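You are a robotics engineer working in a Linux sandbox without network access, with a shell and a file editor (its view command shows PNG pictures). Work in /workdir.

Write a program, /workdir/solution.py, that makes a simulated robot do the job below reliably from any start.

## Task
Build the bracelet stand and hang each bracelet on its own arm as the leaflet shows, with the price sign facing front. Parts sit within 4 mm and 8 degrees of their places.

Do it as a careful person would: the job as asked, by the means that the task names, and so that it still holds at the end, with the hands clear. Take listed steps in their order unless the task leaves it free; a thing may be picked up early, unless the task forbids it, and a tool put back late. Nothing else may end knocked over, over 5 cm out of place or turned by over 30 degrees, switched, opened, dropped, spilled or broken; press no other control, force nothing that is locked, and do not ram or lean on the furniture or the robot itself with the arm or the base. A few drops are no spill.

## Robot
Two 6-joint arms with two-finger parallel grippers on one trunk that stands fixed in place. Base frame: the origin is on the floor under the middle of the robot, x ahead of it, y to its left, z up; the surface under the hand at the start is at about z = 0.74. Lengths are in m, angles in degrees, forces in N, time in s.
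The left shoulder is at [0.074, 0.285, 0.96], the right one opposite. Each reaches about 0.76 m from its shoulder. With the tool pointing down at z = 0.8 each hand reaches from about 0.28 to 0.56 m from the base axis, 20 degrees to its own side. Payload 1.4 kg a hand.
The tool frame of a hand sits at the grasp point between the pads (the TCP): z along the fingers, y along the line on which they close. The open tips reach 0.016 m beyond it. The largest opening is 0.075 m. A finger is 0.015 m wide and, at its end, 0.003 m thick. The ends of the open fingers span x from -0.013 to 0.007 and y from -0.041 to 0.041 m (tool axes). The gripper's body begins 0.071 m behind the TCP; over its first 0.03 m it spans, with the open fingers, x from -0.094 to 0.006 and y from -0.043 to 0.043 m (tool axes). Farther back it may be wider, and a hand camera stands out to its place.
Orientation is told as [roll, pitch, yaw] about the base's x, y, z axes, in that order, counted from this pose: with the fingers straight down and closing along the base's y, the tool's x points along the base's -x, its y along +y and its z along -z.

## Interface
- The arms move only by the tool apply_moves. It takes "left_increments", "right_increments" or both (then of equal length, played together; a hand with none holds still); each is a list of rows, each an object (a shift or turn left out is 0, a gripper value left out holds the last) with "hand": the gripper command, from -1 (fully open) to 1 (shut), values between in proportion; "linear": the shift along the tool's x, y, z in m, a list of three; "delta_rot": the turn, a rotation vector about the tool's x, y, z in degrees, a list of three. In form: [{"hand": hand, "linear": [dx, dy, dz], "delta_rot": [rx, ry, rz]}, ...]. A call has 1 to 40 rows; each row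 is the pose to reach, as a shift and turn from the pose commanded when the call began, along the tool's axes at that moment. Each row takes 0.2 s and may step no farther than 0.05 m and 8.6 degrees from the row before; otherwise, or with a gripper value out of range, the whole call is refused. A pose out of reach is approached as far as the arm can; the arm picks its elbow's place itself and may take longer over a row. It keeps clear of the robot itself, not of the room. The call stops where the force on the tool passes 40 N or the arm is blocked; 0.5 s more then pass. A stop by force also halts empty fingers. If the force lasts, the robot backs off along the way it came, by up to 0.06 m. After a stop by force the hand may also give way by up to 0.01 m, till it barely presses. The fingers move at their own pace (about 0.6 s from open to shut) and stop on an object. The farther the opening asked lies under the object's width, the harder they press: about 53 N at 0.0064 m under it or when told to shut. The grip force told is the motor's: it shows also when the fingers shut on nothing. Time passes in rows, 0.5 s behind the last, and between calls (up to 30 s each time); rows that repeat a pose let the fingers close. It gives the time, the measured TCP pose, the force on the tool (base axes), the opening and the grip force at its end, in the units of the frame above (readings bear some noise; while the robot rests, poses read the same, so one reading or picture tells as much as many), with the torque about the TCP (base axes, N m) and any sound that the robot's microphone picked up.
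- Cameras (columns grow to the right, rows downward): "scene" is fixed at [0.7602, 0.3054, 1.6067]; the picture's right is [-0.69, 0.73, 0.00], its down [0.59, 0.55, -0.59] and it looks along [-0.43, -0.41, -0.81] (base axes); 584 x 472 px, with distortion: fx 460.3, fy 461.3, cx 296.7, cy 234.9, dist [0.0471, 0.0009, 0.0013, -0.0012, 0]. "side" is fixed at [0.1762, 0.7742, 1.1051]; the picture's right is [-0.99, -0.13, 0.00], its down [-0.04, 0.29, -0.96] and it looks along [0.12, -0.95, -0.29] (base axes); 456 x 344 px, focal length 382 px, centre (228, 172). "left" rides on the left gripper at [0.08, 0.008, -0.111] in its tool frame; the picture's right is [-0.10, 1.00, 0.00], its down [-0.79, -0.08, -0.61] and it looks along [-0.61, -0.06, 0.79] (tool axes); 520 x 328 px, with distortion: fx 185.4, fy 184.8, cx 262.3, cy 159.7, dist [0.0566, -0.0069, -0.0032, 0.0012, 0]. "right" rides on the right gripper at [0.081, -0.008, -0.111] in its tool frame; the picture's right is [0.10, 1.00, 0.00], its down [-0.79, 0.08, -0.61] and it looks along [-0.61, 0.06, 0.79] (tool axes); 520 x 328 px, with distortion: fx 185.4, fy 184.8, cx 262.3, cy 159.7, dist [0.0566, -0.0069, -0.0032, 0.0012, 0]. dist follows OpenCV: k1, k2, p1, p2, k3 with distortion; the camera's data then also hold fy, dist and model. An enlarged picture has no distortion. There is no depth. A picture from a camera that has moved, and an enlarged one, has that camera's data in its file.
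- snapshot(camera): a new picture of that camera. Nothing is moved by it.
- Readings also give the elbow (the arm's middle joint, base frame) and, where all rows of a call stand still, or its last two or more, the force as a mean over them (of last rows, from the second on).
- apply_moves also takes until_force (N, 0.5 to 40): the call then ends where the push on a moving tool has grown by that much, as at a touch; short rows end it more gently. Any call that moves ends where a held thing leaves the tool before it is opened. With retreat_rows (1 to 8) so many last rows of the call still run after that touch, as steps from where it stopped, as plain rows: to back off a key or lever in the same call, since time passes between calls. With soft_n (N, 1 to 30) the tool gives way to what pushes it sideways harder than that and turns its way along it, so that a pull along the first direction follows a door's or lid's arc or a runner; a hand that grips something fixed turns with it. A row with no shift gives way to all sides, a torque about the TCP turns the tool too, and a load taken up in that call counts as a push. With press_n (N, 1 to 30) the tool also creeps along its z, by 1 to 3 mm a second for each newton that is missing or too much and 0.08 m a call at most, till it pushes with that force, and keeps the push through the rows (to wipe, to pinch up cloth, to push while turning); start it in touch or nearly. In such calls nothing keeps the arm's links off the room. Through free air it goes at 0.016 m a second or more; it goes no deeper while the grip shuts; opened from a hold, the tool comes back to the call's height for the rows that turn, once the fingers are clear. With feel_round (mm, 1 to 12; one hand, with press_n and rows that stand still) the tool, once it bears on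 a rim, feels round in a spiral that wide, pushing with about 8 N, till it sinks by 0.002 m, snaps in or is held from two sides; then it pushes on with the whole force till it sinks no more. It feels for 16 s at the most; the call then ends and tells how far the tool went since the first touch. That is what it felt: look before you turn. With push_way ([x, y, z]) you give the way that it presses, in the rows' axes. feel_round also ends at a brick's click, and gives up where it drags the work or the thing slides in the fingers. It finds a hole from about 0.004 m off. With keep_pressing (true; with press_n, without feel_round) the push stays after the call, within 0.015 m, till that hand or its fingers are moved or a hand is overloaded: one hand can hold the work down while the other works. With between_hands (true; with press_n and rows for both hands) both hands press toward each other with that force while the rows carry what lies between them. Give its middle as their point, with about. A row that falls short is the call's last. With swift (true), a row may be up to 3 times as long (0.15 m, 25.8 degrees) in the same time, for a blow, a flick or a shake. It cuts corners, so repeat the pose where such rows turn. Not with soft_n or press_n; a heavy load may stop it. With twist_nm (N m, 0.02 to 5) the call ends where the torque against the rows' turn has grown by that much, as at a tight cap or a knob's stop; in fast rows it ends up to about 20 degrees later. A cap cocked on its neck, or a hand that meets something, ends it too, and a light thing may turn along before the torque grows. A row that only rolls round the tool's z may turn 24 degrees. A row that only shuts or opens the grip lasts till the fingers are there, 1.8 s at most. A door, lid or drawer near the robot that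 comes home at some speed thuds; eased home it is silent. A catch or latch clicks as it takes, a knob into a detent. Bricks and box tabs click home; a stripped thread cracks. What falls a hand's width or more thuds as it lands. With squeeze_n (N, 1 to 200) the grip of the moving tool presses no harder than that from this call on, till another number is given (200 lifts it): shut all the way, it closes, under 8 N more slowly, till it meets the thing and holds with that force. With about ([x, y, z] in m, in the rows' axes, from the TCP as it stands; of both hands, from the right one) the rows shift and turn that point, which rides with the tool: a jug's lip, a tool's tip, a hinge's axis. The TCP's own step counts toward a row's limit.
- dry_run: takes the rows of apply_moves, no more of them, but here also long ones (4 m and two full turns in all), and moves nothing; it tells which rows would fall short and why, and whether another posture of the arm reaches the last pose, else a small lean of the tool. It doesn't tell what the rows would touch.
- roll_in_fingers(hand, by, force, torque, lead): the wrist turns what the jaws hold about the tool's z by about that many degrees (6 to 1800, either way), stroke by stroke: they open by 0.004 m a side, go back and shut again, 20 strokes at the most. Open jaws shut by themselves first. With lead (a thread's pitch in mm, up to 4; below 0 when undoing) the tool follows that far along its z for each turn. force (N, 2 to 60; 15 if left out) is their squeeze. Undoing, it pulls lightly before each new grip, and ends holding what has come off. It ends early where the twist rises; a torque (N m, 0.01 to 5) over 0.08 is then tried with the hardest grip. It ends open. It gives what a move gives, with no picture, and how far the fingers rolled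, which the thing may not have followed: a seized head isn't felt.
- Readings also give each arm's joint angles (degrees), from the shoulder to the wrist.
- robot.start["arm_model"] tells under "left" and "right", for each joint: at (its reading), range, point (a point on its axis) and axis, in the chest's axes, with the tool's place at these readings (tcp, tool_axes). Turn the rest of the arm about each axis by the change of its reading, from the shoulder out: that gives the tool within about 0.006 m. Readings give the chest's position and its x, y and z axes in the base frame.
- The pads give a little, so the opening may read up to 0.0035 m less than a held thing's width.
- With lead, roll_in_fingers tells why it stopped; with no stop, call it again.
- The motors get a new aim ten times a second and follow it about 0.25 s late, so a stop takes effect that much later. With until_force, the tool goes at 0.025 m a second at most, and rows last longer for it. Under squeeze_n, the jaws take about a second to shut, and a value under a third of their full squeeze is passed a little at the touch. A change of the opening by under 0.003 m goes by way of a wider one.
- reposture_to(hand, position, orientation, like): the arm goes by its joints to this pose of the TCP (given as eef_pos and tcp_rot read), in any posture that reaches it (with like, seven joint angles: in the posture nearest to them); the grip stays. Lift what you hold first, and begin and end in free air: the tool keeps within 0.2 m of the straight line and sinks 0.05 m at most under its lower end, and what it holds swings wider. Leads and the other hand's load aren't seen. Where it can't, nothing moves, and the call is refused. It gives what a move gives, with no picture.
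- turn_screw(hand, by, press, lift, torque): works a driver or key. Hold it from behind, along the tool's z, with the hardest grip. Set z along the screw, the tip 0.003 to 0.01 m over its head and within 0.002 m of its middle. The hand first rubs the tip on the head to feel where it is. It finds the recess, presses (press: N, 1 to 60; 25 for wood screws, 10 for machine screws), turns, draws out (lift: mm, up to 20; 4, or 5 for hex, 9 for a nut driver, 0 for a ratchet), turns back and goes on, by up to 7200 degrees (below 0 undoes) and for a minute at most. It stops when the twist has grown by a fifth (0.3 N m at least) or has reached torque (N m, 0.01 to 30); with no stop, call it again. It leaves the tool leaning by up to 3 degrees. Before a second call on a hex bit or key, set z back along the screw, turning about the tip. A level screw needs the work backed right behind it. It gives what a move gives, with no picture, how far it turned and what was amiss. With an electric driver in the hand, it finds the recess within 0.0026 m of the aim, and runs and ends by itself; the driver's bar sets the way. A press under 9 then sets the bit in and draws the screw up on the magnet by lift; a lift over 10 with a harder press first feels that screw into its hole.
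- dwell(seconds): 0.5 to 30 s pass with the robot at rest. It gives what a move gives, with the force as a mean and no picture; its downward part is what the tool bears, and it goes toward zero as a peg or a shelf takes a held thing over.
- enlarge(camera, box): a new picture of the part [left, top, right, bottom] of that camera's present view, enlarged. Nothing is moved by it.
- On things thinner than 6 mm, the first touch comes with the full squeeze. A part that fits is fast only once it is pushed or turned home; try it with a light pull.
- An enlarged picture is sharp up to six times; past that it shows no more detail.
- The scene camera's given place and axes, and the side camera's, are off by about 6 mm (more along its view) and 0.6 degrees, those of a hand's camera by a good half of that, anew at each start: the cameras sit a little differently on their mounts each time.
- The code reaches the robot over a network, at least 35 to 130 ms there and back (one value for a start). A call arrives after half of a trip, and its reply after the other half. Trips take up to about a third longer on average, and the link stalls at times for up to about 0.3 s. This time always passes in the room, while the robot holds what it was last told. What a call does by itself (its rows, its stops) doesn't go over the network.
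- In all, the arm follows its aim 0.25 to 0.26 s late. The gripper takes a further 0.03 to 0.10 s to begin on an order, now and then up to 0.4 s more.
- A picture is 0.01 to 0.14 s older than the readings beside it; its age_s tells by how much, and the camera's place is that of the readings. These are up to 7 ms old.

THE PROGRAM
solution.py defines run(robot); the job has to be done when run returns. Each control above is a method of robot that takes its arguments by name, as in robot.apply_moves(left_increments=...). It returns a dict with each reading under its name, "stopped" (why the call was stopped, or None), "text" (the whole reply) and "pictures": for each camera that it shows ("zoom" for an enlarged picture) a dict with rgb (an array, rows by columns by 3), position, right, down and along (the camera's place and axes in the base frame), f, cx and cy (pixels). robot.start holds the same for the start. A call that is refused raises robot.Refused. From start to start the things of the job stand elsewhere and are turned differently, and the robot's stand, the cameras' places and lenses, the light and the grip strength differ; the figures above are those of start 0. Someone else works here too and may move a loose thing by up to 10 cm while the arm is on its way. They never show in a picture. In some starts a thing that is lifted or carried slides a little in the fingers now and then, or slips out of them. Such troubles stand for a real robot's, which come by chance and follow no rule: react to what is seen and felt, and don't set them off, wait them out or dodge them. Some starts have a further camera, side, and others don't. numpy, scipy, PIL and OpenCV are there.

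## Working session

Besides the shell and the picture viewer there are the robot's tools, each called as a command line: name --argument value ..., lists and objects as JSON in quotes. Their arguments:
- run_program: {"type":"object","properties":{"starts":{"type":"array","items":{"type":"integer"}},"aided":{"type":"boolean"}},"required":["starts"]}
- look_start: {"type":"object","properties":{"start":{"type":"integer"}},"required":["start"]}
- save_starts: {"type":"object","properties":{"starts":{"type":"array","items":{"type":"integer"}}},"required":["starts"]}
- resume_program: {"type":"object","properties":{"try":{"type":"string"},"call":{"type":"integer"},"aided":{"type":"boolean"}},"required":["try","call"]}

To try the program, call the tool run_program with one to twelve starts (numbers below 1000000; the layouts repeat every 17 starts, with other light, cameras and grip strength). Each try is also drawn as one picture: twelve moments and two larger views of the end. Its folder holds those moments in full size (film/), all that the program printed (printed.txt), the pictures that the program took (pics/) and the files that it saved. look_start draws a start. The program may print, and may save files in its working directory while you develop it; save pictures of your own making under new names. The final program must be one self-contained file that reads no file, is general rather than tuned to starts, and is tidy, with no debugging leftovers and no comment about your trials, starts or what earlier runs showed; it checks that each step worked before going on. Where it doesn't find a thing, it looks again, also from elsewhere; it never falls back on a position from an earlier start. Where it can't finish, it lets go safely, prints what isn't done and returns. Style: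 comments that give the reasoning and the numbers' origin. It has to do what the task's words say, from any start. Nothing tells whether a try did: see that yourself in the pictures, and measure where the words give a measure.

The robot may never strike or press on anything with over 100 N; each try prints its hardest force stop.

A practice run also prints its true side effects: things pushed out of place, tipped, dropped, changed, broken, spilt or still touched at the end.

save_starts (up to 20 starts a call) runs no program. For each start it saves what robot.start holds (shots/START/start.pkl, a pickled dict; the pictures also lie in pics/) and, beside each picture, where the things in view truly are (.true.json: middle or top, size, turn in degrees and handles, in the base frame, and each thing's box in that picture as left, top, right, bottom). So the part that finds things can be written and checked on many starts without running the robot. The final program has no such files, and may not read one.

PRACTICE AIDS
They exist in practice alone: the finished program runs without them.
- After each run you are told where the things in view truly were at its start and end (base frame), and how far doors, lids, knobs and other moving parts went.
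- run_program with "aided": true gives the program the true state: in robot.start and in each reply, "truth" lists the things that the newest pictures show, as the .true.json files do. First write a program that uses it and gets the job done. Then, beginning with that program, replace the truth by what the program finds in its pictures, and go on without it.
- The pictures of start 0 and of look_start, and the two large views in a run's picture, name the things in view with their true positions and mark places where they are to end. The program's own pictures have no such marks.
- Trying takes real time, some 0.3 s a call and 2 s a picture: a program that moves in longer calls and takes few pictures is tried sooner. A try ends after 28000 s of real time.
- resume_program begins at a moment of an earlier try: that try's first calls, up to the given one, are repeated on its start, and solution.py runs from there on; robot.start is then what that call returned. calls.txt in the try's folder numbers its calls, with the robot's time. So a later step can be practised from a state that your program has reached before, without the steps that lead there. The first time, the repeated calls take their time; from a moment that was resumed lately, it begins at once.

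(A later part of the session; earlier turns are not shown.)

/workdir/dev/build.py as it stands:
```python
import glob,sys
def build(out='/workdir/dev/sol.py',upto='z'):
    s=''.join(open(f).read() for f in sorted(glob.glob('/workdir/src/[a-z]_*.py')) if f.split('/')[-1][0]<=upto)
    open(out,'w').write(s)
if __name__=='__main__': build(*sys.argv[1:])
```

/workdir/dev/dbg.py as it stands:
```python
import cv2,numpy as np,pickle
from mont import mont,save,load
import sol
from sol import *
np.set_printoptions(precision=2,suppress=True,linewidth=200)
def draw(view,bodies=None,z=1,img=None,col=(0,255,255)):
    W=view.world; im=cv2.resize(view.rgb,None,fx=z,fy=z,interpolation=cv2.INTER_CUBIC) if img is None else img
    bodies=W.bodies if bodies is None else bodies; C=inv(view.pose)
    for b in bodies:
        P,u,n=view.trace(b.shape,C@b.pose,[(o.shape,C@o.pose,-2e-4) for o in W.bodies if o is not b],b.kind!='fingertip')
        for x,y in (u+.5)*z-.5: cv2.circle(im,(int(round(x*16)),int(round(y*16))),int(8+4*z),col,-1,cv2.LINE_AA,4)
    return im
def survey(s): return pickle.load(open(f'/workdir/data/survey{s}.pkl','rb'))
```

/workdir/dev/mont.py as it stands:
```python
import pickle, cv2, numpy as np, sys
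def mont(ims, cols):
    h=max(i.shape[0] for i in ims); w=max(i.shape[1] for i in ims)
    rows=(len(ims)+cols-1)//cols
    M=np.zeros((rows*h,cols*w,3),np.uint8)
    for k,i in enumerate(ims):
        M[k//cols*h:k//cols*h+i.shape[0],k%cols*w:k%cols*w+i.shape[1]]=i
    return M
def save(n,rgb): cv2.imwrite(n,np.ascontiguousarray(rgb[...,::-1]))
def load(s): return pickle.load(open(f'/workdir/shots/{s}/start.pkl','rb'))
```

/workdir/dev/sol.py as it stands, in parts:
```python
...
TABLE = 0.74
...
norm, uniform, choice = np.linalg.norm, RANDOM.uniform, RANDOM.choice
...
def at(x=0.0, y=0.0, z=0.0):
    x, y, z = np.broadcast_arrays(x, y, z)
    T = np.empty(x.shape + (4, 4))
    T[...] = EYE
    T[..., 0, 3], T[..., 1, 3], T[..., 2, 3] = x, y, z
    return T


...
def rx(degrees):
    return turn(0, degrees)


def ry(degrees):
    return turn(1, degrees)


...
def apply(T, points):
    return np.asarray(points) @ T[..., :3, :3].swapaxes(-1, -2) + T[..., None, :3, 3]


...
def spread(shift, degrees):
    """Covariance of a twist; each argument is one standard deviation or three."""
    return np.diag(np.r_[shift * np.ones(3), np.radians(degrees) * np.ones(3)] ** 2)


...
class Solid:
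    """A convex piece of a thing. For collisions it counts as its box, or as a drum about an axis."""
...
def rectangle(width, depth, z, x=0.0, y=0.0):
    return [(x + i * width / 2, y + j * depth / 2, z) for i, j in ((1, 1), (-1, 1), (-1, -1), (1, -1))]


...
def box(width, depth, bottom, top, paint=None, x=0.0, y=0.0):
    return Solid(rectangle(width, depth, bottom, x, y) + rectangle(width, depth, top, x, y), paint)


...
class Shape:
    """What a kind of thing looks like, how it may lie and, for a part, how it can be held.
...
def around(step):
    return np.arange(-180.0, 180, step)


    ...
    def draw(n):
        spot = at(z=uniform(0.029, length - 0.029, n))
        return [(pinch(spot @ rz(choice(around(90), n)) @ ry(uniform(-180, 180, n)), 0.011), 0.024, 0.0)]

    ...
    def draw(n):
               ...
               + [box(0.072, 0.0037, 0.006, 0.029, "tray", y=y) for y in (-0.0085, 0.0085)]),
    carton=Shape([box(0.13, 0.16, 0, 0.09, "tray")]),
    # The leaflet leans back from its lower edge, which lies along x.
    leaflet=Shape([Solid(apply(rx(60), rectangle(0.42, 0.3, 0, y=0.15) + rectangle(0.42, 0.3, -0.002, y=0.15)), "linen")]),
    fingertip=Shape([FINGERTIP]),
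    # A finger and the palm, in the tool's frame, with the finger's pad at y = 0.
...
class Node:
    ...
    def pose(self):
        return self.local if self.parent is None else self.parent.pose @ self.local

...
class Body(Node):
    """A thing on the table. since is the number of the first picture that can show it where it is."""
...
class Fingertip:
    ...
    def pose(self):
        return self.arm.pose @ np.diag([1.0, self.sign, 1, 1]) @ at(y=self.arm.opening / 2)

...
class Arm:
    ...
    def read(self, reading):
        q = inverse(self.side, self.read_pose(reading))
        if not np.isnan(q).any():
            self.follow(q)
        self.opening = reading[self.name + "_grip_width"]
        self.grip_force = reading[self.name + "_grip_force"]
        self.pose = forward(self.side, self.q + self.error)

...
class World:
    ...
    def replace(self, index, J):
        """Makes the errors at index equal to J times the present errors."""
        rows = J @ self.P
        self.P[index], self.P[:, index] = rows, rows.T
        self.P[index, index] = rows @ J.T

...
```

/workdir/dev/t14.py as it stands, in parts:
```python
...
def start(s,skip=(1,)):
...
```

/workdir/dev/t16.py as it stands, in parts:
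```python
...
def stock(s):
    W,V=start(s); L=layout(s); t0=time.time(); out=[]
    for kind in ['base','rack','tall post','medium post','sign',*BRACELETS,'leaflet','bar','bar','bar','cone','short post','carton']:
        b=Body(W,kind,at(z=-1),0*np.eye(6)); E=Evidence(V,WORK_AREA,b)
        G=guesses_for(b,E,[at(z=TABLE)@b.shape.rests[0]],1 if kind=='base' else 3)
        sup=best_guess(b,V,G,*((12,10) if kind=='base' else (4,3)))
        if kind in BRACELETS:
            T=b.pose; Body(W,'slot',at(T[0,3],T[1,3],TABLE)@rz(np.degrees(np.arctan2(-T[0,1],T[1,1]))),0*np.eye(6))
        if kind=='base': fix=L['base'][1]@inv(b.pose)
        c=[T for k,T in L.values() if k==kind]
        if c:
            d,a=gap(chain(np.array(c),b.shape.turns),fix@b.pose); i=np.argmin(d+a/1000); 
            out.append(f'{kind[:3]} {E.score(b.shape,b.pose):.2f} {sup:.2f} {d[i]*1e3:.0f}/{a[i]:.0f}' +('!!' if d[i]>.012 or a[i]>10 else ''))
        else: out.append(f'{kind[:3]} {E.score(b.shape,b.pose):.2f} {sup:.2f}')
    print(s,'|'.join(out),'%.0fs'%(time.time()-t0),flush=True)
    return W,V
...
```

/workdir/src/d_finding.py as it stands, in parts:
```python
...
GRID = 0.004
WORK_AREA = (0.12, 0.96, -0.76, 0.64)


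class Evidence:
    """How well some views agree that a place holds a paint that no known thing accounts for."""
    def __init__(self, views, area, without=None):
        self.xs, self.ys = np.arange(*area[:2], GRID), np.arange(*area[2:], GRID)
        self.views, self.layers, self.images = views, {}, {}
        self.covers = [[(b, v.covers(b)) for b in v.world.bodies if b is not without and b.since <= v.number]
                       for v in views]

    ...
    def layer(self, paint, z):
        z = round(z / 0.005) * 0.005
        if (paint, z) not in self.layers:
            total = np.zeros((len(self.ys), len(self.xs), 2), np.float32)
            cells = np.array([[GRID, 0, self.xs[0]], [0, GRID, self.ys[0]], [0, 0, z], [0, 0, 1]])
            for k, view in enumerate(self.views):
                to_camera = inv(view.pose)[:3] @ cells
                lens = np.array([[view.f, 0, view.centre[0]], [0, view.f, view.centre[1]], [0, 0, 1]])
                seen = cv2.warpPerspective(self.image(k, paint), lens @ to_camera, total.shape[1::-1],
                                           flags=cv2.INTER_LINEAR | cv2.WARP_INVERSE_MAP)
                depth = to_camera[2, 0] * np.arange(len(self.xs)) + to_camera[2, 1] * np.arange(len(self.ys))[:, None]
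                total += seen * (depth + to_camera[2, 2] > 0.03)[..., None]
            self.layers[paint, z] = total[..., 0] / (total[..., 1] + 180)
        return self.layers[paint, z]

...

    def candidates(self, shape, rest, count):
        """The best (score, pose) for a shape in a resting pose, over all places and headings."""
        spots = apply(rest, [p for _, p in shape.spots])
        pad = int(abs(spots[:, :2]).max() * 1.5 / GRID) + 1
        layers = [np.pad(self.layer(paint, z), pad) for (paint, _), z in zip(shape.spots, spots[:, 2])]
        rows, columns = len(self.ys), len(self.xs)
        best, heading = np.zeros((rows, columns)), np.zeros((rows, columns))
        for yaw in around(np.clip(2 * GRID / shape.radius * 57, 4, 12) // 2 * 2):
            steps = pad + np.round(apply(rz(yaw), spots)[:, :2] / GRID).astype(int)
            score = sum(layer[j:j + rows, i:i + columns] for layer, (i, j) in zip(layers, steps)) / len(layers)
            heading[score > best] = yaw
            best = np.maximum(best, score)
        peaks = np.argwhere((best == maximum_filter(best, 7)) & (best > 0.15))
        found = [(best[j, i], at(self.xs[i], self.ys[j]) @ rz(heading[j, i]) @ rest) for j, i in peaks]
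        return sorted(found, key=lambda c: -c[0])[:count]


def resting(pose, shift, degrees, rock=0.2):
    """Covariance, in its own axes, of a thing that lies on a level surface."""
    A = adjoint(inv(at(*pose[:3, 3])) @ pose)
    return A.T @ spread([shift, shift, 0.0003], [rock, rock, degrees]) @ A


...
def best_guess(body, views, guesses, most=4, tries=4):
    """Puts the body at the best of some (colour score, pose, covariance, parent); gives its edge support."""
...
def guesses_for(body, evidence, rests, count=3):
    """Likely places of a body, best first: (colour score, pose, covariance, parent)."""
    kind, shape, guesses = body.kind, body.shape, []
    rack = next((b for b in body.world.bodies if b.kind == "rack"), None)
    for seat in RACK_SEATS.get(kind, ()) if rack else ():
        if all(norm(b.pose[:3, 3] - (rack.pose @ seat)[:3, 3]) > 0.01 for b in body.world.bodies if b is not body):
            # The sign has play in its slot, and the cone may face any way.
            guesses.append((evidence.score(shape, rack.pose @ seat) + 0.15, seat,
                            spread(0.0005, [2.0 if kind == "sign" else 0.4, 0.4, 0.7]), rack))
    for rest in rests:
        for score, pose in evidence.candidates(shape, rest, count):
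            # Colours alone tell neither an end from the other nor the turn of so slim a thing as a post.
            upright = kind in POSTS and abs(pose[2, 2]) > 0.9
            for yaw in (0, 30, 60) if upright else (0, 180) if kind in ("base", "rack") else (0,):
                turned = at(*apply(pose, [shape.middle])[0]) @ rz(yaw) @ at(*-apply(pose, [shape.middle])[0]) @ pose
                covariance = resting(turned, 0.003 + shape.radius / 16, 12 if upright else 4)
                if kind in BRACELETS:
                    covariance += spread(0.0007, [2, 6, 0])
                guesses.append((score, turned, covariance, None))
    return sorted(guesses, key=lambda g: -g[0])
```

View /workdir/start0/pics/000_scene.png

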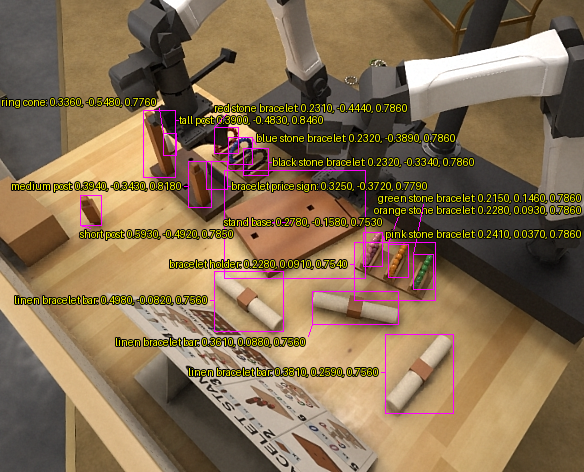

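```bash
cd /workdir/dev; cat > t17.py <<'E'
from t16 import *
W,V=stock(3)
def tri(obs):
    A=0;b=0
    for i,u in obs:
        v=V[i];d=v.pose[:3,:3]@np.r_[(np.array(u)-v.centre)/v.f,1];d/=norm(d);M=np.eye(3)-np.outer(d,d);A=A+M;b=b+M@v.pose[:3,3]
    return np.linalg.solve(A,b)
np.set_printoptions(precision=3)
print(tri([(4,(383,130)),(7,(475,105))]),tri([(4,(447,246)),(7,(480,224))]),tri([(8,(95,122)),(7,(314,104))]))
save('../v/a.png',mont([cv2.resize(V[i].rgb,None,fx=1.5,fy=1.5) for i in (1,7,10,11)],2))
pickle.dump([(v.pose,v.f,v.centre) for v in V],open('/tmp/v3.pkl','wb'))
E
python t17.py
```

```text
3 bas 0.70 0.99 0/0|rac 0.67 0.89 7/1|tal 0.70 0.95 4/2|med 0.74 0.91 3/1|sig 0.83 0.52 525/44!!|pin 0.67 0.85 1/2|blu 0.54 0.79 2/2|bla 0.72 0.84 1/2|gre 0.63 0.80 4/1|ora 0.64 0.82 2/3|red 0.42 0.80 3/2|lea 0.62 0.54|bar 0.76 0.95 3/0|bar 0.78 0.96 3/0|bar 0.74 0.95 2/1|con 0.52 0.90 2/0|sho 0.83 0.89 3/1|car 0.42 0.55 8s
[0.619 0.258 0.749] [0.779 0.262 0.99 ] [ 0.569 -0.205  0.826]
```

View /workdir/v/a.png

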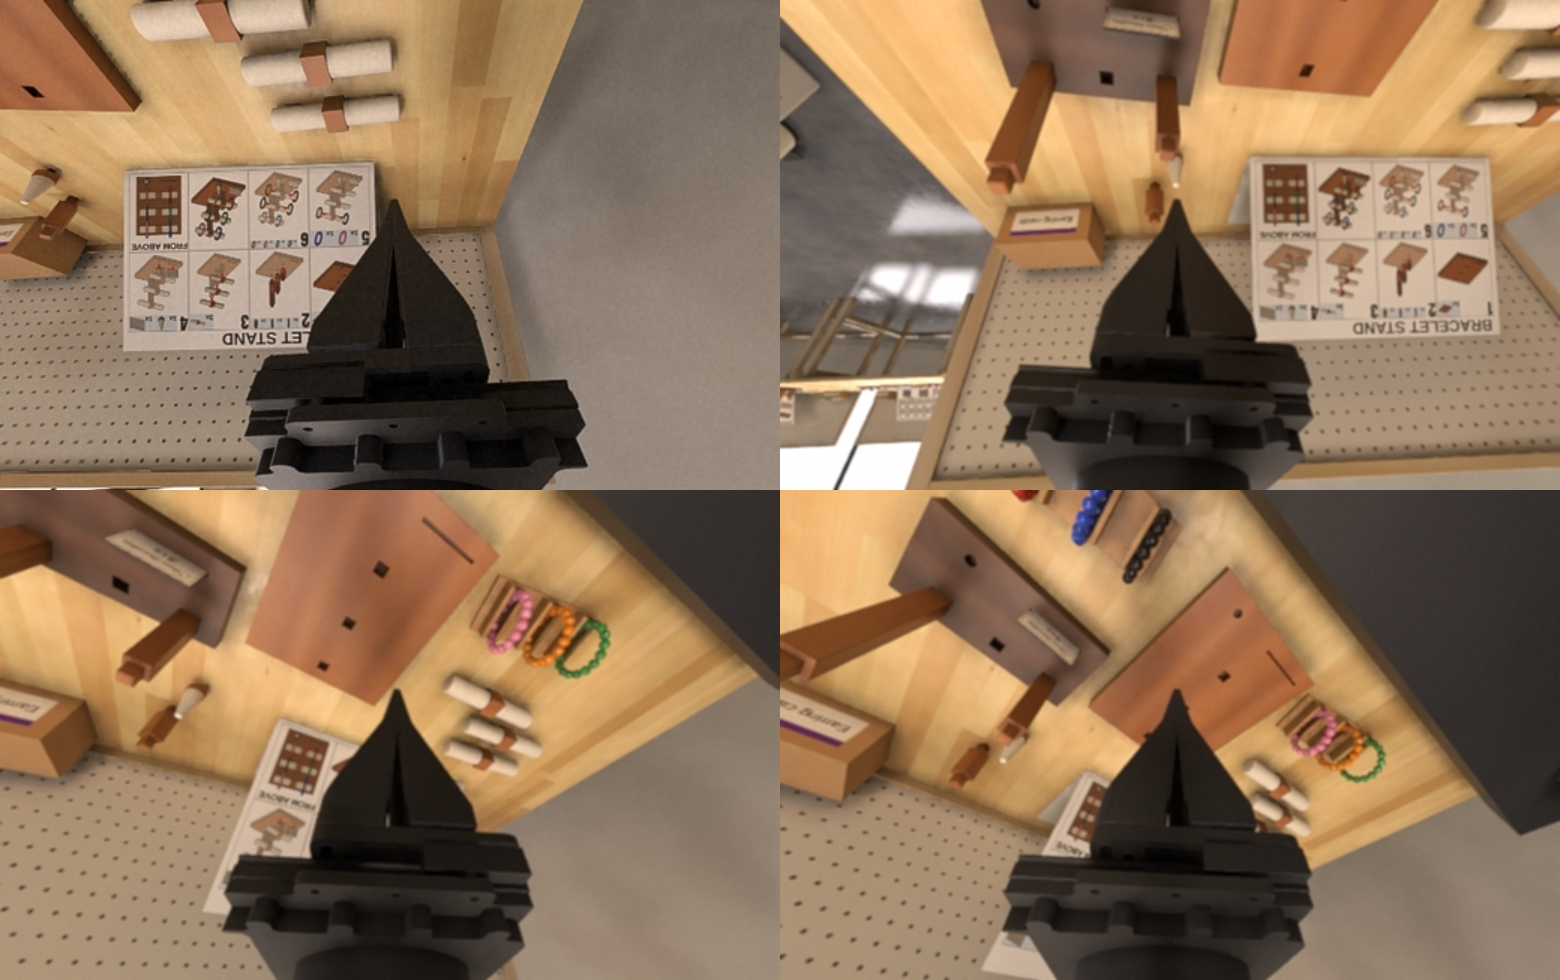

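```bash
cd /workdir/dev; cat > t18.py <<'E'
from dbg import *
V=pickle.load(open('/tmp/v3.pkl','rb'))
def tri(obs):
    A=0;b=0
    for i,u in obs:
        T,f,c=V[i];d=T[:3,:3]@np.r_[(np.array(u)/1.5-c)/f,1];d/=norm(d);M=np.eye(3)-np.outer(d,d);A=A+M;b=b+M@T[:3,3]
    return np.linalg.solve(A,b)
np.set_printoptions(precision=3)
print(tri([(1,(126,171)),(7,(470,157)),(10,(281,228))]),tri([(1,(123,351)),(7,(472,339)),(10,(205,422))]),tri([(1,(373,163)),(7,(709,158))]))
def onz(i,u,z):
    T,f,c=V[i];d=T[:3,:3]@np.r_[(np.array(u)/1.5-c)/f,1];return T[:3,3]+d*(z-T[2,3])/d[2]
print(onz(7,(223,205),.74),onz(7,(311,203),.74),onz(10,(83,207),.74),onz(10,(95,245),.74),onz(11,(101,219),.74),onz(11,(114,243),.74))
print(tri([(10,(43,262)),(11,(68,275))]),tri([(10,(58,286)),(11,(68,309)),(7,(323,263))]))
E
python t18.py
```

```text
[ 0.61  -0.161  0.743] [ 0.758 -0.168  1.004] [0.624 0.258 0.746]
[ 0.72  -0.625  0.74 ] [ 0.721 -0.453  0.74 ] [ 0.709 -0.449  0.74 ] [ 0.806 -0.445  0.74 ] [ 0.695 -0.472  0.74 ] [ 0.735 -0.447  0.74 ]
[ 0.753 -0.456  0.816] [ 0.792 -0.435  0.836]
```

```bash
cd /workdir; python - <<'E'
p='src/b_shapes.py'; s=open(p).read()
s=s.replace('carton=Shape([box(0.13, 0.16, 0, 0.09, "tray")])','carton=Shape([box(0.1, 0.175, 0, 0.09, "tray")])')
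s=s.replace('''    # The leaflet leans back from its lower edge, which lies along x.
    leaflet=Shape([Solid(apply(rx(60), rectangle(0.42, 0.3, 0, y=0.15) + rectangle(0.42, 0.3, -0.002, y=0.15)), "linen")]),
''','''    # The leaflet is an A3 sheet that leans back from its lower edge.
    leaflet=Shape([Solid(apply(ry(-60), rectangle(0.297, 0.42, 0, 0.152) + rectangle(0.297, 0.42, -0.002, 0.152)),
                         "linen")]),
''')
open(p,'w').write(s)
p='src/d_finding.py'; s=open(p).read()
s=s.replace('def candidates(self, shape, rest, count):','def candidates(self, shape, rest, count, swing=180):')
s=s.replace('''        for yaw in around(np.clip(2 * GRID / shape.radius * 57, 4, 12) // 2 * 2):''','''        for yaw in np.arange(-swing, swing, np.clip(2 * GRID / shape.radius * 57, 4, 12) // 2 * 2):''')
open(p,'w').write(s)
E
python dev/build.py; cd dev; cat > t19.py <<'E'
from t14 import *
ims=[]
for s in range(17):
    W,V=start(s); out=[]
    for kind in ['base','leaflet','carton']:
        b=Body(W,kind,at(z=-1),0*np.eye(6)); E=Evidence(V,WORK_AREA,b)
        if kind=='base': sup=best_guess(b,V,guesses_for(b,E,[at(z=TABLE)],1),12,10); continue
        C=E.candidates(b.shape,at(z=TABLE),5,16)
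        sup=best_guess(b,V,[(c/3,T,resting(T,.015,4),None) for c,T in C],4,4)
        out.append(f'{kind} {sup:.2f} {b.pose[:2,3]} {np.degrees(np.arctan2(b.pose[1,0],b.pose[0,0])):.0f} '+' '.join(f'{c:.2f}@{T[0,3]:.2f},{T[1,3]:.2f}' for c,T in C[:3]))
    print(s,' | '.join(out)); ims.append(cv2.resize(draw(V[7],W.bodies[1:]),None,fx=.75,fy=.75))
save('../v/a.png',mont(ims[:16],4))
E
python t19.py
```

```text
0 leaflet 0.66 [ 0.79 -0.33] -3 0.77@0.77,-0.34 0.77@0.79,-0.32 0.76@0.79,-0.29 | carton 0.93 [ 0.69 -0.6 ] 1 0.44@0.67,-0.50 0.43@0.68,-0.55 0.42@0.74,-0.55
1 leaflet 0.75 [0.73 0.36] -7 0.66@0.69,0.25 0.65@0.74,0.35 0.64@0.73,0.37 | carton 0.88 [ 0.86 -0.38] 3 0.39@0.84,-0.31 0.38@0.84,-0.29 0.37@0.84,-0.35
2 leaflet 0.71 [ 0.83 -0.28] 0 0.58@0.81,-0.26 0.57@0.79,-0.37 0.57@0.81,-0.28 | carton 0.63 [ 0.77 -0.44] 4 0.50@0.77,-0.34 0.49@0.75,-0.39 0.48@0.76,-0.43
3 leaflet 0.99 [0.61 0.05] -2 0.67@0.61,-0.03 0.67@0.64,0.07 0.66@0.61,0.05 | carton 0.97 [ 0.77 -0.53] 3 0.48@0.75,-0.51 0.47@0.75,-0.49 0.46@0.75,-0.47
4 leaflet 0.98 [0.66 0.19] -4 0.73@0.69,0.22 0.72@0.67,0.11 0.71@0.73,0.16 | carton 0.94 [ 0.83 -0.48] 4 0.42@0.82,-0.46 0.41@0.81,-0.44 0.41@0.82,-0.40
5 leaflet 0.92 [0.69 0.11] -2 0.73@0.69,0.03 0.73@0.74,0.12 0.71@0.70,0.12 | carton 0.55 [ 0.84 -0.51] 7 0.38@0.86,-0.43 0.38@0.83,-0.52 0.36@0.82,-0.49
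6 leaflet 0.97 [0.61 0.18] 0 0.73@0.64,0.20 0.72@0.61,0.10 0.72@0.61,0.18 | carton 0.53 [ 0.21 -0.19] 0 0.38@0.65,0.48 0.38@0.62,0.43 0.37@0.64,0.43
7 leaflet 0.98 [0.76 0.09] -5 0.70@0.76,0.01 0.70@0.77,0.09 0.69@0.78,-0.01 | carton 0.95 [ 0.92 -0.58] 3 0.39@0.90,-0.52 0.38@0.90,-0.53 0.37@0.91,-0.49
8 leaflet 0.98 [0.7  0.01] 10 0.68@0.72,-0.07 0.66@0.70,0.01 0.66@0.70,-0.03 | carton 0.94 [ 0.86 -0.55] 2 0.51@0.84,-0.53 0.50@0.84,-0.49 0.50@0.84,-0.41
9 leaflet 0.83 [0.67 0.3 ] 1 0.73@0.71,0.29 0.73@0.68,0.27 0.72@0.68,0.17 | carton 0.88 [ 0.82 -0.44] 3 0.36@0.80,-0.37 0.35@0.80,-0.44 0.34@0.80,-0.41
10 leaflet 0.82 [0.65 0.23] 2 0.74@0.66,0.15 0.74@0.70,0.26 0.71@0.69,0.16 | carton 0.88 [ 0.81 -0.46] 0 0.41@0.80,-0.38 0.41@0.80,-0.42 0.36@0.75,-0.38
11 leaflet 0.98 [0.72 0.18] 3 0.75@0.73,0.10 0.74@0.72,0.18 0.73@0.77,0.32 | carton 0.92 [ 0.88 -0.52] 5 0.40@0.86,-0.45 0.37@0.87,-0.51 0.36@0.89,-0.38
12 leaflet 0.93 [0.67 0.22] -10 0.65@0.66,0.14 0.61@0.64,0.04 0.61@0.68,0.24 | carton 0.94 [ 0.86 -0.54] 3 0.47@0.84,-0.51 0.46@0.84,-0.48 0.44@0.84,-0.40
13 leaflet 0.98 [0.6  0.18] 8 0.69@0.64,0.20 0.67@0.61,0.18 0.67@0.63,0.10 | carton 0.85 [ 0.76 -0.49] 2 0.48@0.74,-0.35 0.47@0.72,-0.30 0.46@0.73,-0.39
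14 leaflet 0.95 [0.68 0.35] -0 0.61@0.69,0.27 0.59@0.68,0.35 0.58@0.72,0.38 | carton 0.88 [ 0.89 -0.41] 5 0.43@0.87,-0.38 0.43@0.87,-0.41 0.42@0.86,-0.34
15 leaflet 0.97 [0.61 0.19] 1 0.65@0.62,0.11 0.63@0.61,0.19 0.63@0.65,0.22 | carton 0.96 [ 0.76 -0.44] 3 0.48@0.74,-0.43 0.48@0.74,-0.40 0.47@0.74,-0.36
16 leaflet 0.98 [0.73 0.16] -1 0.68@0.74,0.08 0.68@0.74,0.17 0.65@0.77,0.18 | carton 0.92 [ 0.91 -0.55] 2 0.49@0.90,-0.48 0.45@0.90,-0.53 0.45@0.90,-0.40
```

View /workdir/v/a.png

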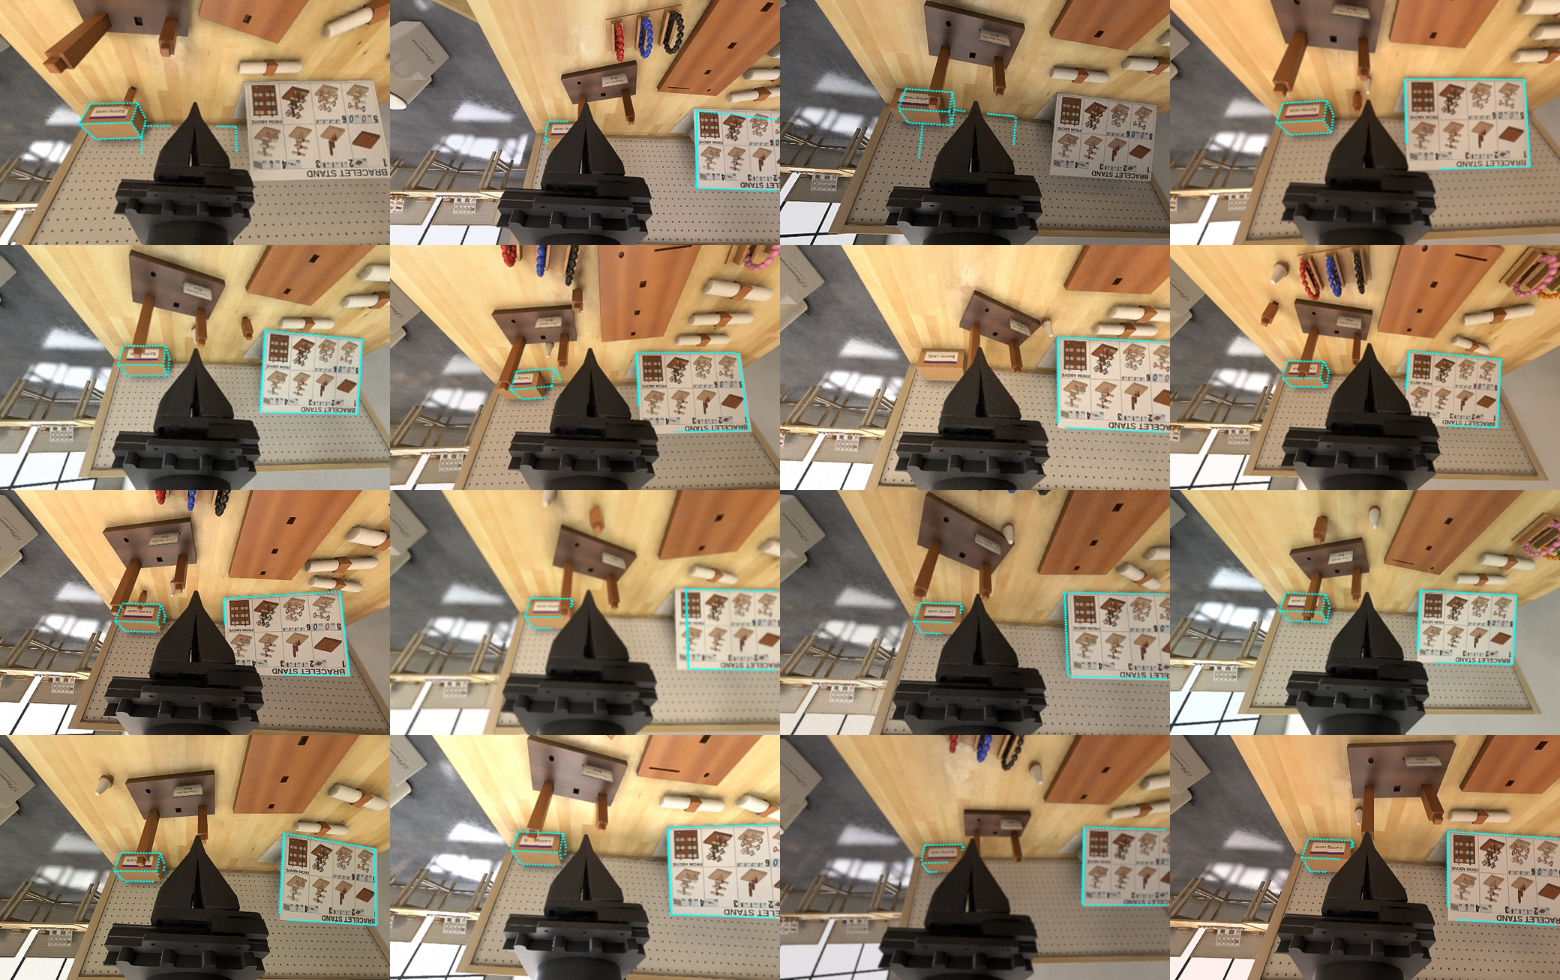

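```bash
cd /workdir; python - <<'E'
p='src/d_finding.py'; s=open(p).read()
s=s.replace('maximum_filter(best, 7))','maximum_filter(best, max(7, int(shape.radius / GRID / 3))))')
s=s.replace('''    for rest in rests:
        for score, pose in evidence.candidates(shape, rest, count):
''','''    if kind in FIXTURES:
        # These face the robot. Their colours are those of the wall and the table, so only edges tell.
        return [(score / 3, pose, spread([0.015, 0.03, 0.0003], [0.2, 0.2, 4]), None)
                for score, pose in evidence.candidates(shape, rests[0], 10, 16)]
    for rest in rests:
        for score, pose in evidence.candidates(shape, rest, count):
''')
s=s.replace('''WORK_AREA = (0.12, 0.96, -0.76, 0.64)
''','''WORK_AREA = (0.12, 0.96, -0.76, 0.64)
FIXTURES = ("leaflet", "carton")
''')
open(p,'w').write(s)
E
python dev/build.py; cd dev; sed -i "s/\['base','rack','tall post','medium post','sign',\*BRACELETS,'leaflet','bar','bar','bar','cone','short post','carton'\]/['base','rack','tall post','medium post','leaflet','carton','sign',*BRACELETS,'bar','bar','bar','cone','short post']/" t16.py; (python t16.py 0 1 2 3 4 5 6 7 8 > /tmp/o1 & python t16.py 9 10 11 12 13 14 15 16 > /tmp/o2; wait); cat /tmp/o1 /tmp/o2
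```

```text
0 bas 0.54 0.95 0/0|rac 0.65 0.88 5/1|tal 0.75 0.94 3/1|med 0.76 0.90 2/1|lea 0.69 0.86|car 0.40 0.94|sig 0.84 0.53 521/5!!|pin 0.60 0.74 5/6|blu 0.44 0.79 6/5|bla 0.73 0.81 6/2|gre 0.58 0.77 5/3|ora 0.50 0.70 6/3|red 0.28 0.86 1/6|bar 0.72 0.96 6/1|bar 0.74 0.89 6/1|bar 0.78 0.81 5/1|con 0.61 0.74 320/2!!|sho 0.65 0.87 8/1 19s
1 bas 0.71 0.99 0/0|rac 0.70 0.92 7/0|tal 0.77 0.96 6/1|med 0.77 0.95 4/1|lea 0.50 0.88|car 0.38 0.95|sig 0.47 0.89 6/1|pin 0.56 0.76 3/8|blu 0.62 0.86 2/2|bla 0.72 0.59 566/87!!|gre 0.71 0.86 2/2|ora 0.66 0.76 1/5|red 0.68 0.88 4/2|bar 0.78 0.85 3/0|bar 0.75 0.85 3/0|bar 0.75 0.84 3/0|con 0.45 0.95 1/0|sho 0.73 0.92 3/0 18s
2 bas 0.73 0.99 0/0|rac 0.70 0.92 5/0|tal 0.75 0.86 3/1|med 0.74 0.85 3/0|lea 0.46 0.98|car 0.47 0.96|sig 0.37 0.85 4/1|pin 0.65 0.81 4/3|blu 0.49 0.84 3/1|bla 0.75 0.71 650/31!!|gre 0.69 0.87 4/2|ora 0.61 0.83 2/5|red 0.51 0.83 4/3|bar 0.78 0.95 2/1|bar 0.75 0.94 2/1|bar 0.75 0.95 2/0|con 0.41 0.82 4/0|sho 0.70 0.94 3/1 16s
3 bas 0.75 0.99 0/0|rac 0.68 0.88 7/1|tal 0.70 0.95 4/2|med 0.72 0.91 5/1|lea 0.61 0.99|car 0.48 0.96|sig 0.76 0.74 585/9!!|pin 0.67 0.83 2/4|blu 0.58 0.73 2/4|bla 0.74 0.86 2/2|gre 0.67 0.80 1/3|ora 0.65 0.86 1/3|red 0.44 0.80 4/4|bar 0.75 0.95 1/0|bar 0.76 0.95 1/1|bar 0.57 0.43 703/24!!|con 0.51 0.88 3/0|sho 0.83 0.87 5/1 14s
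4 bas 0.70 0.99 0/0|rac 0.70 0.92 4/0|tal 0.72 0.94 3/2|med 0.78 0.94 3/0|lea 0.66 0.98|car 0.38 0.95|sig 0.51 0.90 4/1|pin 0.65 0.75 5/2|blu 0.58 0.80 2/2|bla 0.71 0.40 470/38!!|gre 0.72 0.77 7/5|ora 0.35 0.66 8/4|red 0.57 0.85 2/3|bar 0.79 0.92 4/1|bar 0.81 0.93 5/1|bar 0.79 0.93 4/0|con 0.47 0.89 3/0|sho 0.82 0.92 3/5 16s
5 bas 0.74 0.99 0/0|rac 0.56 0.90 5/1|tal 0.56 0.94 4/0|med 0.76 0.90 2/1|lea 0.64 0.98|car 0.31 0.97|sig 0.56 0.93 4/1|pin 0.64 0.82 3/3|blu 0.64 0.81 6/2|bla 0.73 0.34 266/71!!|gre 0.70 0.79 2/4|ora 0.59 0.80 4/4|red 0.56 0.82 3/2|bar 0.79 0.94 2/0|bar 0.79 0.94 2/0|bar 0.78 0.95 1/0|con 0.35 0.50 191/1!!|sho 0.81 0.93 3/0 18s
6 bas 0.79 0.99 0/0|rac 0.61 0.92 6/0|tal 0.74 0.78 10/1|med 0.78 0.92 7/1|lea 0.63 0.95|car 0.28 0.58|sig 0.77 0.70 280/159!!|pin 0.49 0.74 5/4|blu 0.58 0.61 4/2|bla 0.71 0.71 5/3|gre 0.68 0.76 4/2|ora 0.64 0.76 4/5|red 0.70 0.86 2/2|bar 0.74 0.95 3/1|bar 0.75 0.91 6/1|bar 0.55 0.68 11/6|con 0.54 0.90 5/1|sho 0.79 0.92 2/1 17s
7 bas 0.81 0.99 0/0|rac 0.62 0.92 5/0|tal 0.70 0.90 5/1|med 0.77 0.95 1/0|lea 0.64 0.91|car 0.35 0.96|sig 0.50 0.94 3/0|pin 0.67 0.83 2/0|blu 0.61 0.83 2/3|bla 0.72 0.89 1/3|gre 0.75 0.89 3/3|ora 0.67 0.88 2/2|red 0.56 0.88 1/2|bar 0.75 0.97 2/1|bar 0.77 0.94 3/0|bar 0.76 0.92 4/0|con 0.46 0.94 3/1|sho 0.71 0.92 4/1 10s
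8 bas 0.70 0.99 0/0|rac 0.69 0.91 6/0|tal 0.66 0.92 6/0|med 0.77 0.94 3/1|lea 0.60 0.98|car 0.48 0.96|sig 0.74 0.78 585/18!!|pin 0.48 0.69 8/5|blu 0.65 0.88 2/1|bla 0.75 0.91 2/1|gre 0.64 0.82 5/2|ora 0.54 0.75 5/4|red 0.65 0.87 3/1|bar 0.79 0.94 2/1|bar 0.75 0.95 1/0|bar 0.61 0.00 755/2!!|con 0.48 0.88 2/2|sho 0.71 0.93 3/3 8s
9 bas 0.82 0.99 0/0|rac 0.73 0.88 6/1|tal 0.74 0.86 7/2|med 0.79 0.80 4/1|lea 0.74 0.77|car 0.36 0.92|sig 0.86 0.59 419/17!!|pin 0.67 0.82 3/3|blu 0.65 0.75 2/2|bla 0.54 0.50 512/75!!|gre 0.64 0.80 2/4|ora 0.67 0.88 1/3|red 0.67 0.78 2/3|bar 0.78 0.97 2/0|bar 0.77 0.97 2/0|bar 0.78 0.94 3/1|con 0.43 0.90 3/1|sho 0.81 0.87 3/1 19s
10 bas 0.65 0.95 0/0|rac 0.71 0.80 7/1|tal 0.71 0.92 9/2|med 0.73 0.90 2/0|lea 0.78 0.90|car 0.37 0.95|sig 0.43 0.82 5/1|pin 0.40 0.67 4/6|blu 0.50 0.74 1/1|bla 0.70 0.65 529/84!!|gre 0.66 0.71 1/5|ora 0.60 0.77 1/3|red 0.48 0.79 2/5|bar 0.77 0.96 5/0|bar 0.77 0.93 4/0|bar 0.76 0.93 3/1|con 0.01 0.31 148/5!!|sho 0.61 0.79 1/1 18s
11 bas 0.67 0.99 0/0|rac 0.65 0.90 7/0|tal 0.68 0.96 6/0|med 0.73 0.92 12/1!!|lea 0.83 0.98|car 0.35 0.66|sig 0.64 0.93 5/1|pin 0.73 0.91 4/3|blu 0.61 0.82 3/2|bla 0.77 0.90 4/1|gre 0.76 0.90 4/2|ora 0.61 0.90 5/2|red 0.51 0.84 2/3|bar 0.77 0.94 5/0|bar 0.75 0.98 4/1|bar 0.76 0.96 5/1|con 0.45 0.93 4/1|sho 0.81 0.92 4/1 13s
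12 bas 0.74 0.99 0/0|rac 0.71 0.93 5/1|tal 0.67 0.96 5/1|med 0.78 0.95 2/1|lea 0.71 0.97|car 0.42 0.96|sig 0.43 0.91 3/1|pin 0.68 0.86 1/2|blu 0.62 0.86 3/3|bla 0.78 0.87 2/1|gre 0.71 0.87 2/2|ora 0.70 0.86 1/1|red 0.56 0.90 3/3|bar 0.79 0.96 1/0|bar 0.77 0.95 1/1|bar 0.78 0.95 1/0|con 0.52 0.95 2/1|sho 0.78 0.93 1/3 14s
13 bas 0.62 0.99 0/0|rac 0.69 0.91 4/0|tal 0.72 0.94 9/1|med 0.79 0.87 2/0|lea 0.79 0.98|car 0.42 0.61|sig 0.80 0.65 485/177!!|pin 0.68 0.85 2/3|blu 0.62 0.83 1/2|bla 0.71 0.82 1/2|gre 0.69 0.86 3/3|ora 0.59 0.86 4/3|red 0.68 0.86 1/1|bar 0.75 0.96 4/1|bar 0.70 0.93 1/0|bar 0.57 0.43 464/17!!|con 0.42 0.55 562/1!!|sho 0.80 0.94 1/1 14s
14 bas 0.69 0.99 0/0|rac 0.69 0.91 6/1|tal 0.74 0.86 6/1|med 0.77 0.81 3/2|lea 0.69 0.98|car 0.45 0.97|sig 0.74 0.69 491/166!!|pin 0.45 0.71 9/5|blu 0.61 0.76 3/2|bla 0.67 0.51 505/66!!|gre 0.75 0.82 2/3|ora 0.50 0.76 3/3|red 0.65 0.82 1/1|bar 0.74 0.94 3/0|bar 0.65 0.91 3/0|bar 0.46 0.94 1/0|con 0.46 0.92 1/1|sho 0.62 0.89 1/3 14s
15 bas 0.62 0.98 0/0|rac 0.70 0.91 7/0|tal 0.76 0.97 4/1|med 0.76 0.93 4/1|lea 0.69 0.97|car 0.47 0.97|sig 0.25 0.89 5/2|pin 0.68 0.83 3/2|blu 0.61 0.85 1/2|bla 0.64 0.58 567/27!!|gre 0.72 0.78 3/5|ora 0.52 0.74 3/2|red 0.54 0.87 2/4|bar 0.75 0.94 3/0|bar 0.76 0.91 2/0|bar 0.69 0.93 2/1|con 0.43 0.93 5/0|sho 0.62 0.91 4/2 14s
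16 bas 0.70 0.98 0/0|rac 0.67 0.91 9/0|tal 0.70 0.94 8/0|med 0.77 0.89 5/1|lea 0.77 0.94|car 0.45 0.95|sig 0.56 0.92 7/1|pin 0.64 0.78 3/2|blu 0.61 0.82 3/4|bla 0.69 0.65 448/82!!|gre 0.51 0.68 6/3|ora 0.60 0.86 1/3|red 0.49 0.78 3/4|bar 0.77 0.94 4/1|bar 0.76 0.93 6/1|bar 0.74 0.90 5/0|con 0.33 0.88 4/1|sho 0.65 0.90 2/2 15s
```

```bash
cd /workdir; python - <<'E'
p='src/d_finding.py'; s=open(p).read()
s=s.replace('''        self.views, self.layers, self.images = views, {}, {}
''','''        self.views, self.layers, self.images = views, {}, {}
        self.slim = without is not None and without.shape.draw is not None
''')
s=s.replace('''            self.layers[paint, z] = total[..., 0] / (total[..., 1] + 180)
''','''            layer = total[..., 0] / (total[..., 1] + 180)
            # No part is 5 cm thick, so a broad patch of its colour is wall or floor.
            self.layers[paint, z] = cv2.morphologyEx(layer, cv2.MORPH_TOPHAT, np.ones((13, 13))) if self.slim else layer
''')
open(p,'w').write(s)
E
python dev/build.py; cd dev; sed -i "s/\['base','rack','tall post','medium post','leaflet','carton','sign',\*BRACELETS,'bar','bar','bar','cone','short post'\]/['base','rack','tall post','medium post','leaflet','carton','bar','bar','bar',*BRACELETS,'sign','short post','cone']/" t16.py; sed -i "s/out.append(f'{kind\[:3\]} {E.score(b.shape,b.pose):.2f} {sup:.2f} {d\[i\]\*1e3:.0f}\/{a\[i\]:.0f}' +('!!' if d\[i\]>.012 or a\[i\]>10 else ''))/sc=E.score(b.shape,b.pose); bad=d[i]>.014 or a[i]>10; (bad or sc<.3 or sup<.75) and out.append(f'{kind[:3]} {sc:.2f} {sup:.2f} {d[i]*1e3:.0f}\/{a[i]:.0f}' +'!!'*bool(bad))/; s/else: out.append/elif sup<.8: out.append/" t16.py; export OMP_NUM_THREADS=1 OPENBLAS_NUM_THREADS=1; (python t16.py 0 1 2 3 4 5 6 7 8 > /tmp/o1 & python t16.py 9 10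 11 12 13 14 15 16 > /tmp/o2; wait); cat /tmp/o1 /tmp/o2
```

```text
0 blu 0.39 0.71 6/9|red 0.20 0.78 4/15!!|con 0.14 0.38 65/4!! 8s
1  7s
2 lea 0.45 0.76|con 0.41 0.72 3/0 9s
3  8s
4 pin 0.59 0.68 8/3 7s
5 con 0.38 0.42 307/1!! 8s
6 car 0.32 0.68|blu 0.55 0.74 2/3|ora 0.60 0.75 1/5|con 0.63 0.69 10/1 9s
7 car 0.36 0.68 8s
8  7s
9 blu 0.58 0.73 4/6|sig 0.49 0.84 726/18!! 8s
10 lea 0.61 0.69|car 0.34 0.69|pin 0.42 0.64 5/6|blu 0.49 0.72 3/1|bla 0.58 0.72 2/2|ora 0.60 0.75 2/3 9s
11 lea 0.67 0.65 8s
12 sig 0.54 0.93 18/1!! 7s
13 rac 0.70 0.85 64/180!!|bla 0.46 0.73 7/9|sig 0.40 0.83 16/1!! 8s
14 bla 0.68 0.42 287/75!!|ora 0.47 0.74 6/6 7s
15 lea 0.53 0.75|ora 0.37 0.72 3/8|sig 0.25 0.87 8/3 8s
16 car 0.43 0.67|pin 0.64 0.72 2/3 7s
```

```bash
cd /workdir; grep -n "class Rob" -A45 dev/kin.py; cat solution.py; ls runs; python - <<'E'
import pickle
d=pickle.load(open('/workdir/data/survey3.pkl','rb'))
print([(h,k) for h,k,r,p in d]); h,k,r,p=d[5]; print(r); print({k:(v if k!='rgb' else v.shape) for k,v in p.items()})
s=pickle.load(open('/workdir/shots/3/start.pkl','rb')); print(s.keys()); print({k:(v if k!='rgb' else v.shape) for k,v in s['pictures']['left'].items()})
E
```

```text
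58:class Rob:
59-    def __init__(s,robot):
60-        s.robot=robot; s.r=robot.start; s.log=[]
61-        s.cmd={h:read(s.r,h) for h in SIDE}
62-    def T(s,h): return read(s.r,h)
63-    def q(s,h): return canon(h,s.r[h+'_joint angles'])
64-    def rows(s,h,Ts,hand=None,base=None,**kw):
65-        for k in range(0,len(Ts),40):
66-            B=inv(s.cmd[h]); rows=[]
67-            for T in Ts[k:k+40]:
68-                D=B@T; row={'linear':D[:3,3].tolist(),'delta_rot':np.degrees(logr(D[:3,:3])).tolist()}
69-                if hand is not None: row['hand']=hand
70-                rows.append(row)
71-            s.r=s.robot.apply_moves(**{h+'_increments':rows},**kw); s.cmd[h]=T
72-            odd=[k for k in s.r if 'reach' in k or 'short' in k]
73-            if s.r['stopped'] or odd:
74-                print('!!',s.r['stopped'],[(k,s.r[k]) for k in odd]); s.cmd[h]=s.T(h); return False
75-        return True
76-    def jpath(s,h,T,step=.03,rot=6):
77-        a=ik(h,s.cmd[h]); b=ik(h,T); assert okq(b),b
78-        n=1
79-        while True:
80-            P=[fk(h,a+(b-a)*i/n) for i in range(n+1)]
81-            if all(np.linalg.norm(P[i][:3,3]-P[i+1][:3,3])<step and np.degrees(np.linalg.norm(logr(P[i][:3,:3].T@P[i+1][:3,:3])))<rot for i in range(n)): return P[1:]
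82-            n+=1
83-    def go(s,h,T,**kw): return s.rows(h,s.jpath(h,T),**kw)
84-    def line(s,h,T,step=.02,**kw):
85-        A=s.cmd[h]; v=logr(A[:3,:3].T@T[:3,:3]); d=T[:3,3]-A[:3,3]
86-        n=int(max(np.linalg.norm(d)/step,np.degrees(np.linalg.norm(v))/6))+1
87-        return s.rows(h,[pose(A[:3,:3]@rotv(v*i/n),A[:3,3]+d*i/n) for i in range(1,n+1)],**kw)
88-    def snap(s,c): return s.robot.snapshot(camera=c)['pictures'][c]
89-    def zoom(s,c,box): return s.robot.enlarge(camera=c,box=[int(round(b)) for b in box])['pictures']['zoom']
90-def proj(p,X):
91-    R=np.array([p['right'],p['down'],p['along']]); c=(np.atleast_2d(X)-p['position'])@R.T
92-    x=c[:,0]/c[:,2];y=c[:,1]/c[:,2]
93-    if 'dist' in p:
94-        k1,k2,p1,p2,k3=p['dist'];r=x*x+y*y;g=1+k1*r+k2*r*r+k3*r**3
95-        x,y=x*g+2*p1*x*y+p2*(r+2*x*x),y*g+p1*(r+2*y*y)+2*p2*x*y
96-    return np.c_[p['f']*x+p['cx'],p.get('fy',p['f'])*y+p['cy']]
97-def boxof(p,X,pad=2):
98-    u=proj(p,X);H,W=p['rgb'].shape[:2]
99-    return [max(0,u[:,0].min()-pad),max(0,u[:,1].min()-pad),min(W,u[:,0].max()+pad),min(H,u[:,1].max()+pad)]
100-def corners(c,size,yaw=0):
101-    return np.array([[i,j,k] for i in(-.5,.5) for j in(-.5,.5) for k in(-.5,.5)])*size@rz(yaw).T+c
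import sys; sys.path.insert(0,'/workdir/dev')
from kin import *
import pickle
VIEWS=[(.30,.40,1.02,10,8),(.30,.36,1.01,85,0),(.40,.30,1.03,0,20),(.30,.30,1.01,-90,0),(.30,.08,1.0,-90,0),(.30,.12,1.02,-25,8),(.27,.25,1.01,-40,-3)]
def run(robot):
    R=Rob(robot); out=[]
    for h in SIDE:
        p=R.T(h)[:3,3]; s=SIDE[h]
        R.go(h,tool([p[0]-.02,p[1],1.02],0,6))
        out.append((h,'open',dict(R.r),R.zoom(h,[190,100,330,190])))
        R.go(h,tool([.2,.5*s,1.05],50*s,15),hand=1)
    for h in SIDE:
        s=SIDE[h]
        for x,y,z,yaw,tilt in VIEWS:
            R.go(h,tool([x,y*s,z],yaw*s,tilt)); out.append((h,'view',dict(R.r),R.zoom(h,[0,0,520,328])))
        out.append((h,'shut',dict(R.r),R.zoom(h,[190,100,330,190])))
        R.go(h,tool([.2,.5*s,1.05],50*s,15))
    out.append(('scene','scene',dict(R.r),R.zoom('scene',[0,0,584,472])))
    pickle.dump(out,open('z.pkl','wb'))
002_start1
003_start2
004_start9
005_start14
006_start0
007_start0
008_start0
008_start1
008_start10
008_start11
008_start2
008_start3
008_start4
008_start5
008_start6
008_start7
008_start8
008_start9
009_start12
009_start13
009_start14
009_start15
009_start16
011_start34
[('left', 'open'), ('right', 'open'), ('left', 'view'), ('left', 'view'), ('left', 'view'), ('left', 'view'), ('left', 'view'), ('left', 'view'), ('left', 'view'), ('left', 'shut'), ('right', 'view'), ('right', 'view'), ('right', 'view'), ('right', 'view'), ('right', 'view'), ('right', 'view'), ('right', 'view'), ('right', 'shut'), ('scene', 'scene')]
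{'stopped': None, 'text': "t: 22.8\nleft_eef_pos: [0.3053, 0.2988, 1.0087]\nleft_tcp_rot: [0.7, -0.7, -87.7]\nleft_wrist_force: [1.0, 0.5, 0.3]\nleft_moment: [-0.02, -0.01, 0.01]\nleft_grip_width: 0.0\nleft_grip_force: 40.7\nleft_joint angles: [10.0, -5.0, 0.0, 102.7, 81.5, 89.4, -77.7]\nleft_elbow: [0.057, 0.301, 1.223]\nright_eef_pos: [0.1988, -0.4942, 1.0432]\nright_tcp_rot: [0.5, -12.8, -48.8]\nright_wrist_force: [-0.2, 0.3, -1.1]\nright_moment: [0.02, 0.02, 0.03]\nright_grip_width: 0.0\nright_grip_force: 42.1\nright_joint angles: [-54.6, -7.6, 0.0, 96.3, 78.6, 88.2, -5.7]\nright_elbow: [0.052, -0.288, 1.222]\nleft joints allow a turn about the tool's z of: [30.0, -210.0]\nchest position: [0.0001, 0.0001, 0.96]\nchest axes: [[1.0, 0.0, 0.0], [0.0, 1.0, 0.0], [0.0, 0.0, 1.0]]", 't': 22.8, 'left_eef_pos': [0.3053, 0.2988, 1.0087], 'left_tcp_rot': [0.7, -0.7, -87.7], 'left_wrist_force': [1.0, 0.5, 0.3], 'left_moment': [-0.02, -0.01, 0.01], 'left_grip_width': 0.0, 'left_grip_force': 40.7, 'left_joint angles': [10.0, -5.0, 0.0, 102.7, 81.5, 89.4, -77.7], 'left_elbow': [0.057, 0.301, 1.223], 'right_eef_pos': [0.1988, -0.4942, 1.0432], 'right_tcp_rot': [0.5, -12.8, -48.8], 'right_wrist_force': [-0.2, 0.3, -1.1], 'right_moment': [0.02, 0.02, 0.03], 'right_grip_width': 0.0, 'right_grip_force': 42.1, 'right_joint angles': [-54.6, -7.6, 0.0, 96.3, 78.6, 88.2, -5.7], 'right_elbow': [0.052, -0.288, 1.222], "left joints allow a turn about the tool's z of": [30.0, -210.0], 'chest position': [0.0001, 0.0001, 0.96], 'chest axes': [[1.0, 0.0, 0.0], [0.0, 1.0, 0.0], [0.0, 0.0, 1.0]], 'pictures': {}}
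{'position': array([0.3094, 0.3808, 1.1187]), 'right': array([ 0.9976, -0.0683,  0.0076]), 'down': array([-0.0583, -0.7819,  0.6206]), 'along': array([-0.0365, -0.6196, -0.7841]), 'f': 191.4, 'cx': 262.9, 'cy': 158.3, 'age_s': 0.045, 'rgb': (327, 520, 3)}
dict_keys(['stopped', 'text', 't', 'left_eef_pos', 'left_tcp_rot', 'left_wrist_force', 'left_moment', 'left_grip_width', 'left_grip_force', 'left_joint angles', 'left_elbow', 'right_eef_pos', 'right_tcp_rot', 'right_wrist_force', 'right_moment', 'right_grip_width', 'right_grip_force', 'right_joint angles', 'right_elbow', 'chest position', 'chest axes', 'pictures', 'arm_model'])
{'position': array([0.2416, 0.0936, 1.0737]), 'right': array([ 0.1093,  0.9939, -0.0116]), 'down': array([ 0.7887, -0.0796,  0.6097]), 'along': array([ 0.6051, -0.0758, -0.7926]), 'f': 185.4, 'cx': 262.3, 'cy': 159.7, 'fy': 184.8, 'dist': array([ 0.0566, -0.0069, -0.0032,  0.0012,  0.    ]), 'model': 'radial', 'age_s': 0.032, 'rgb': (328, 520, 3)}
```

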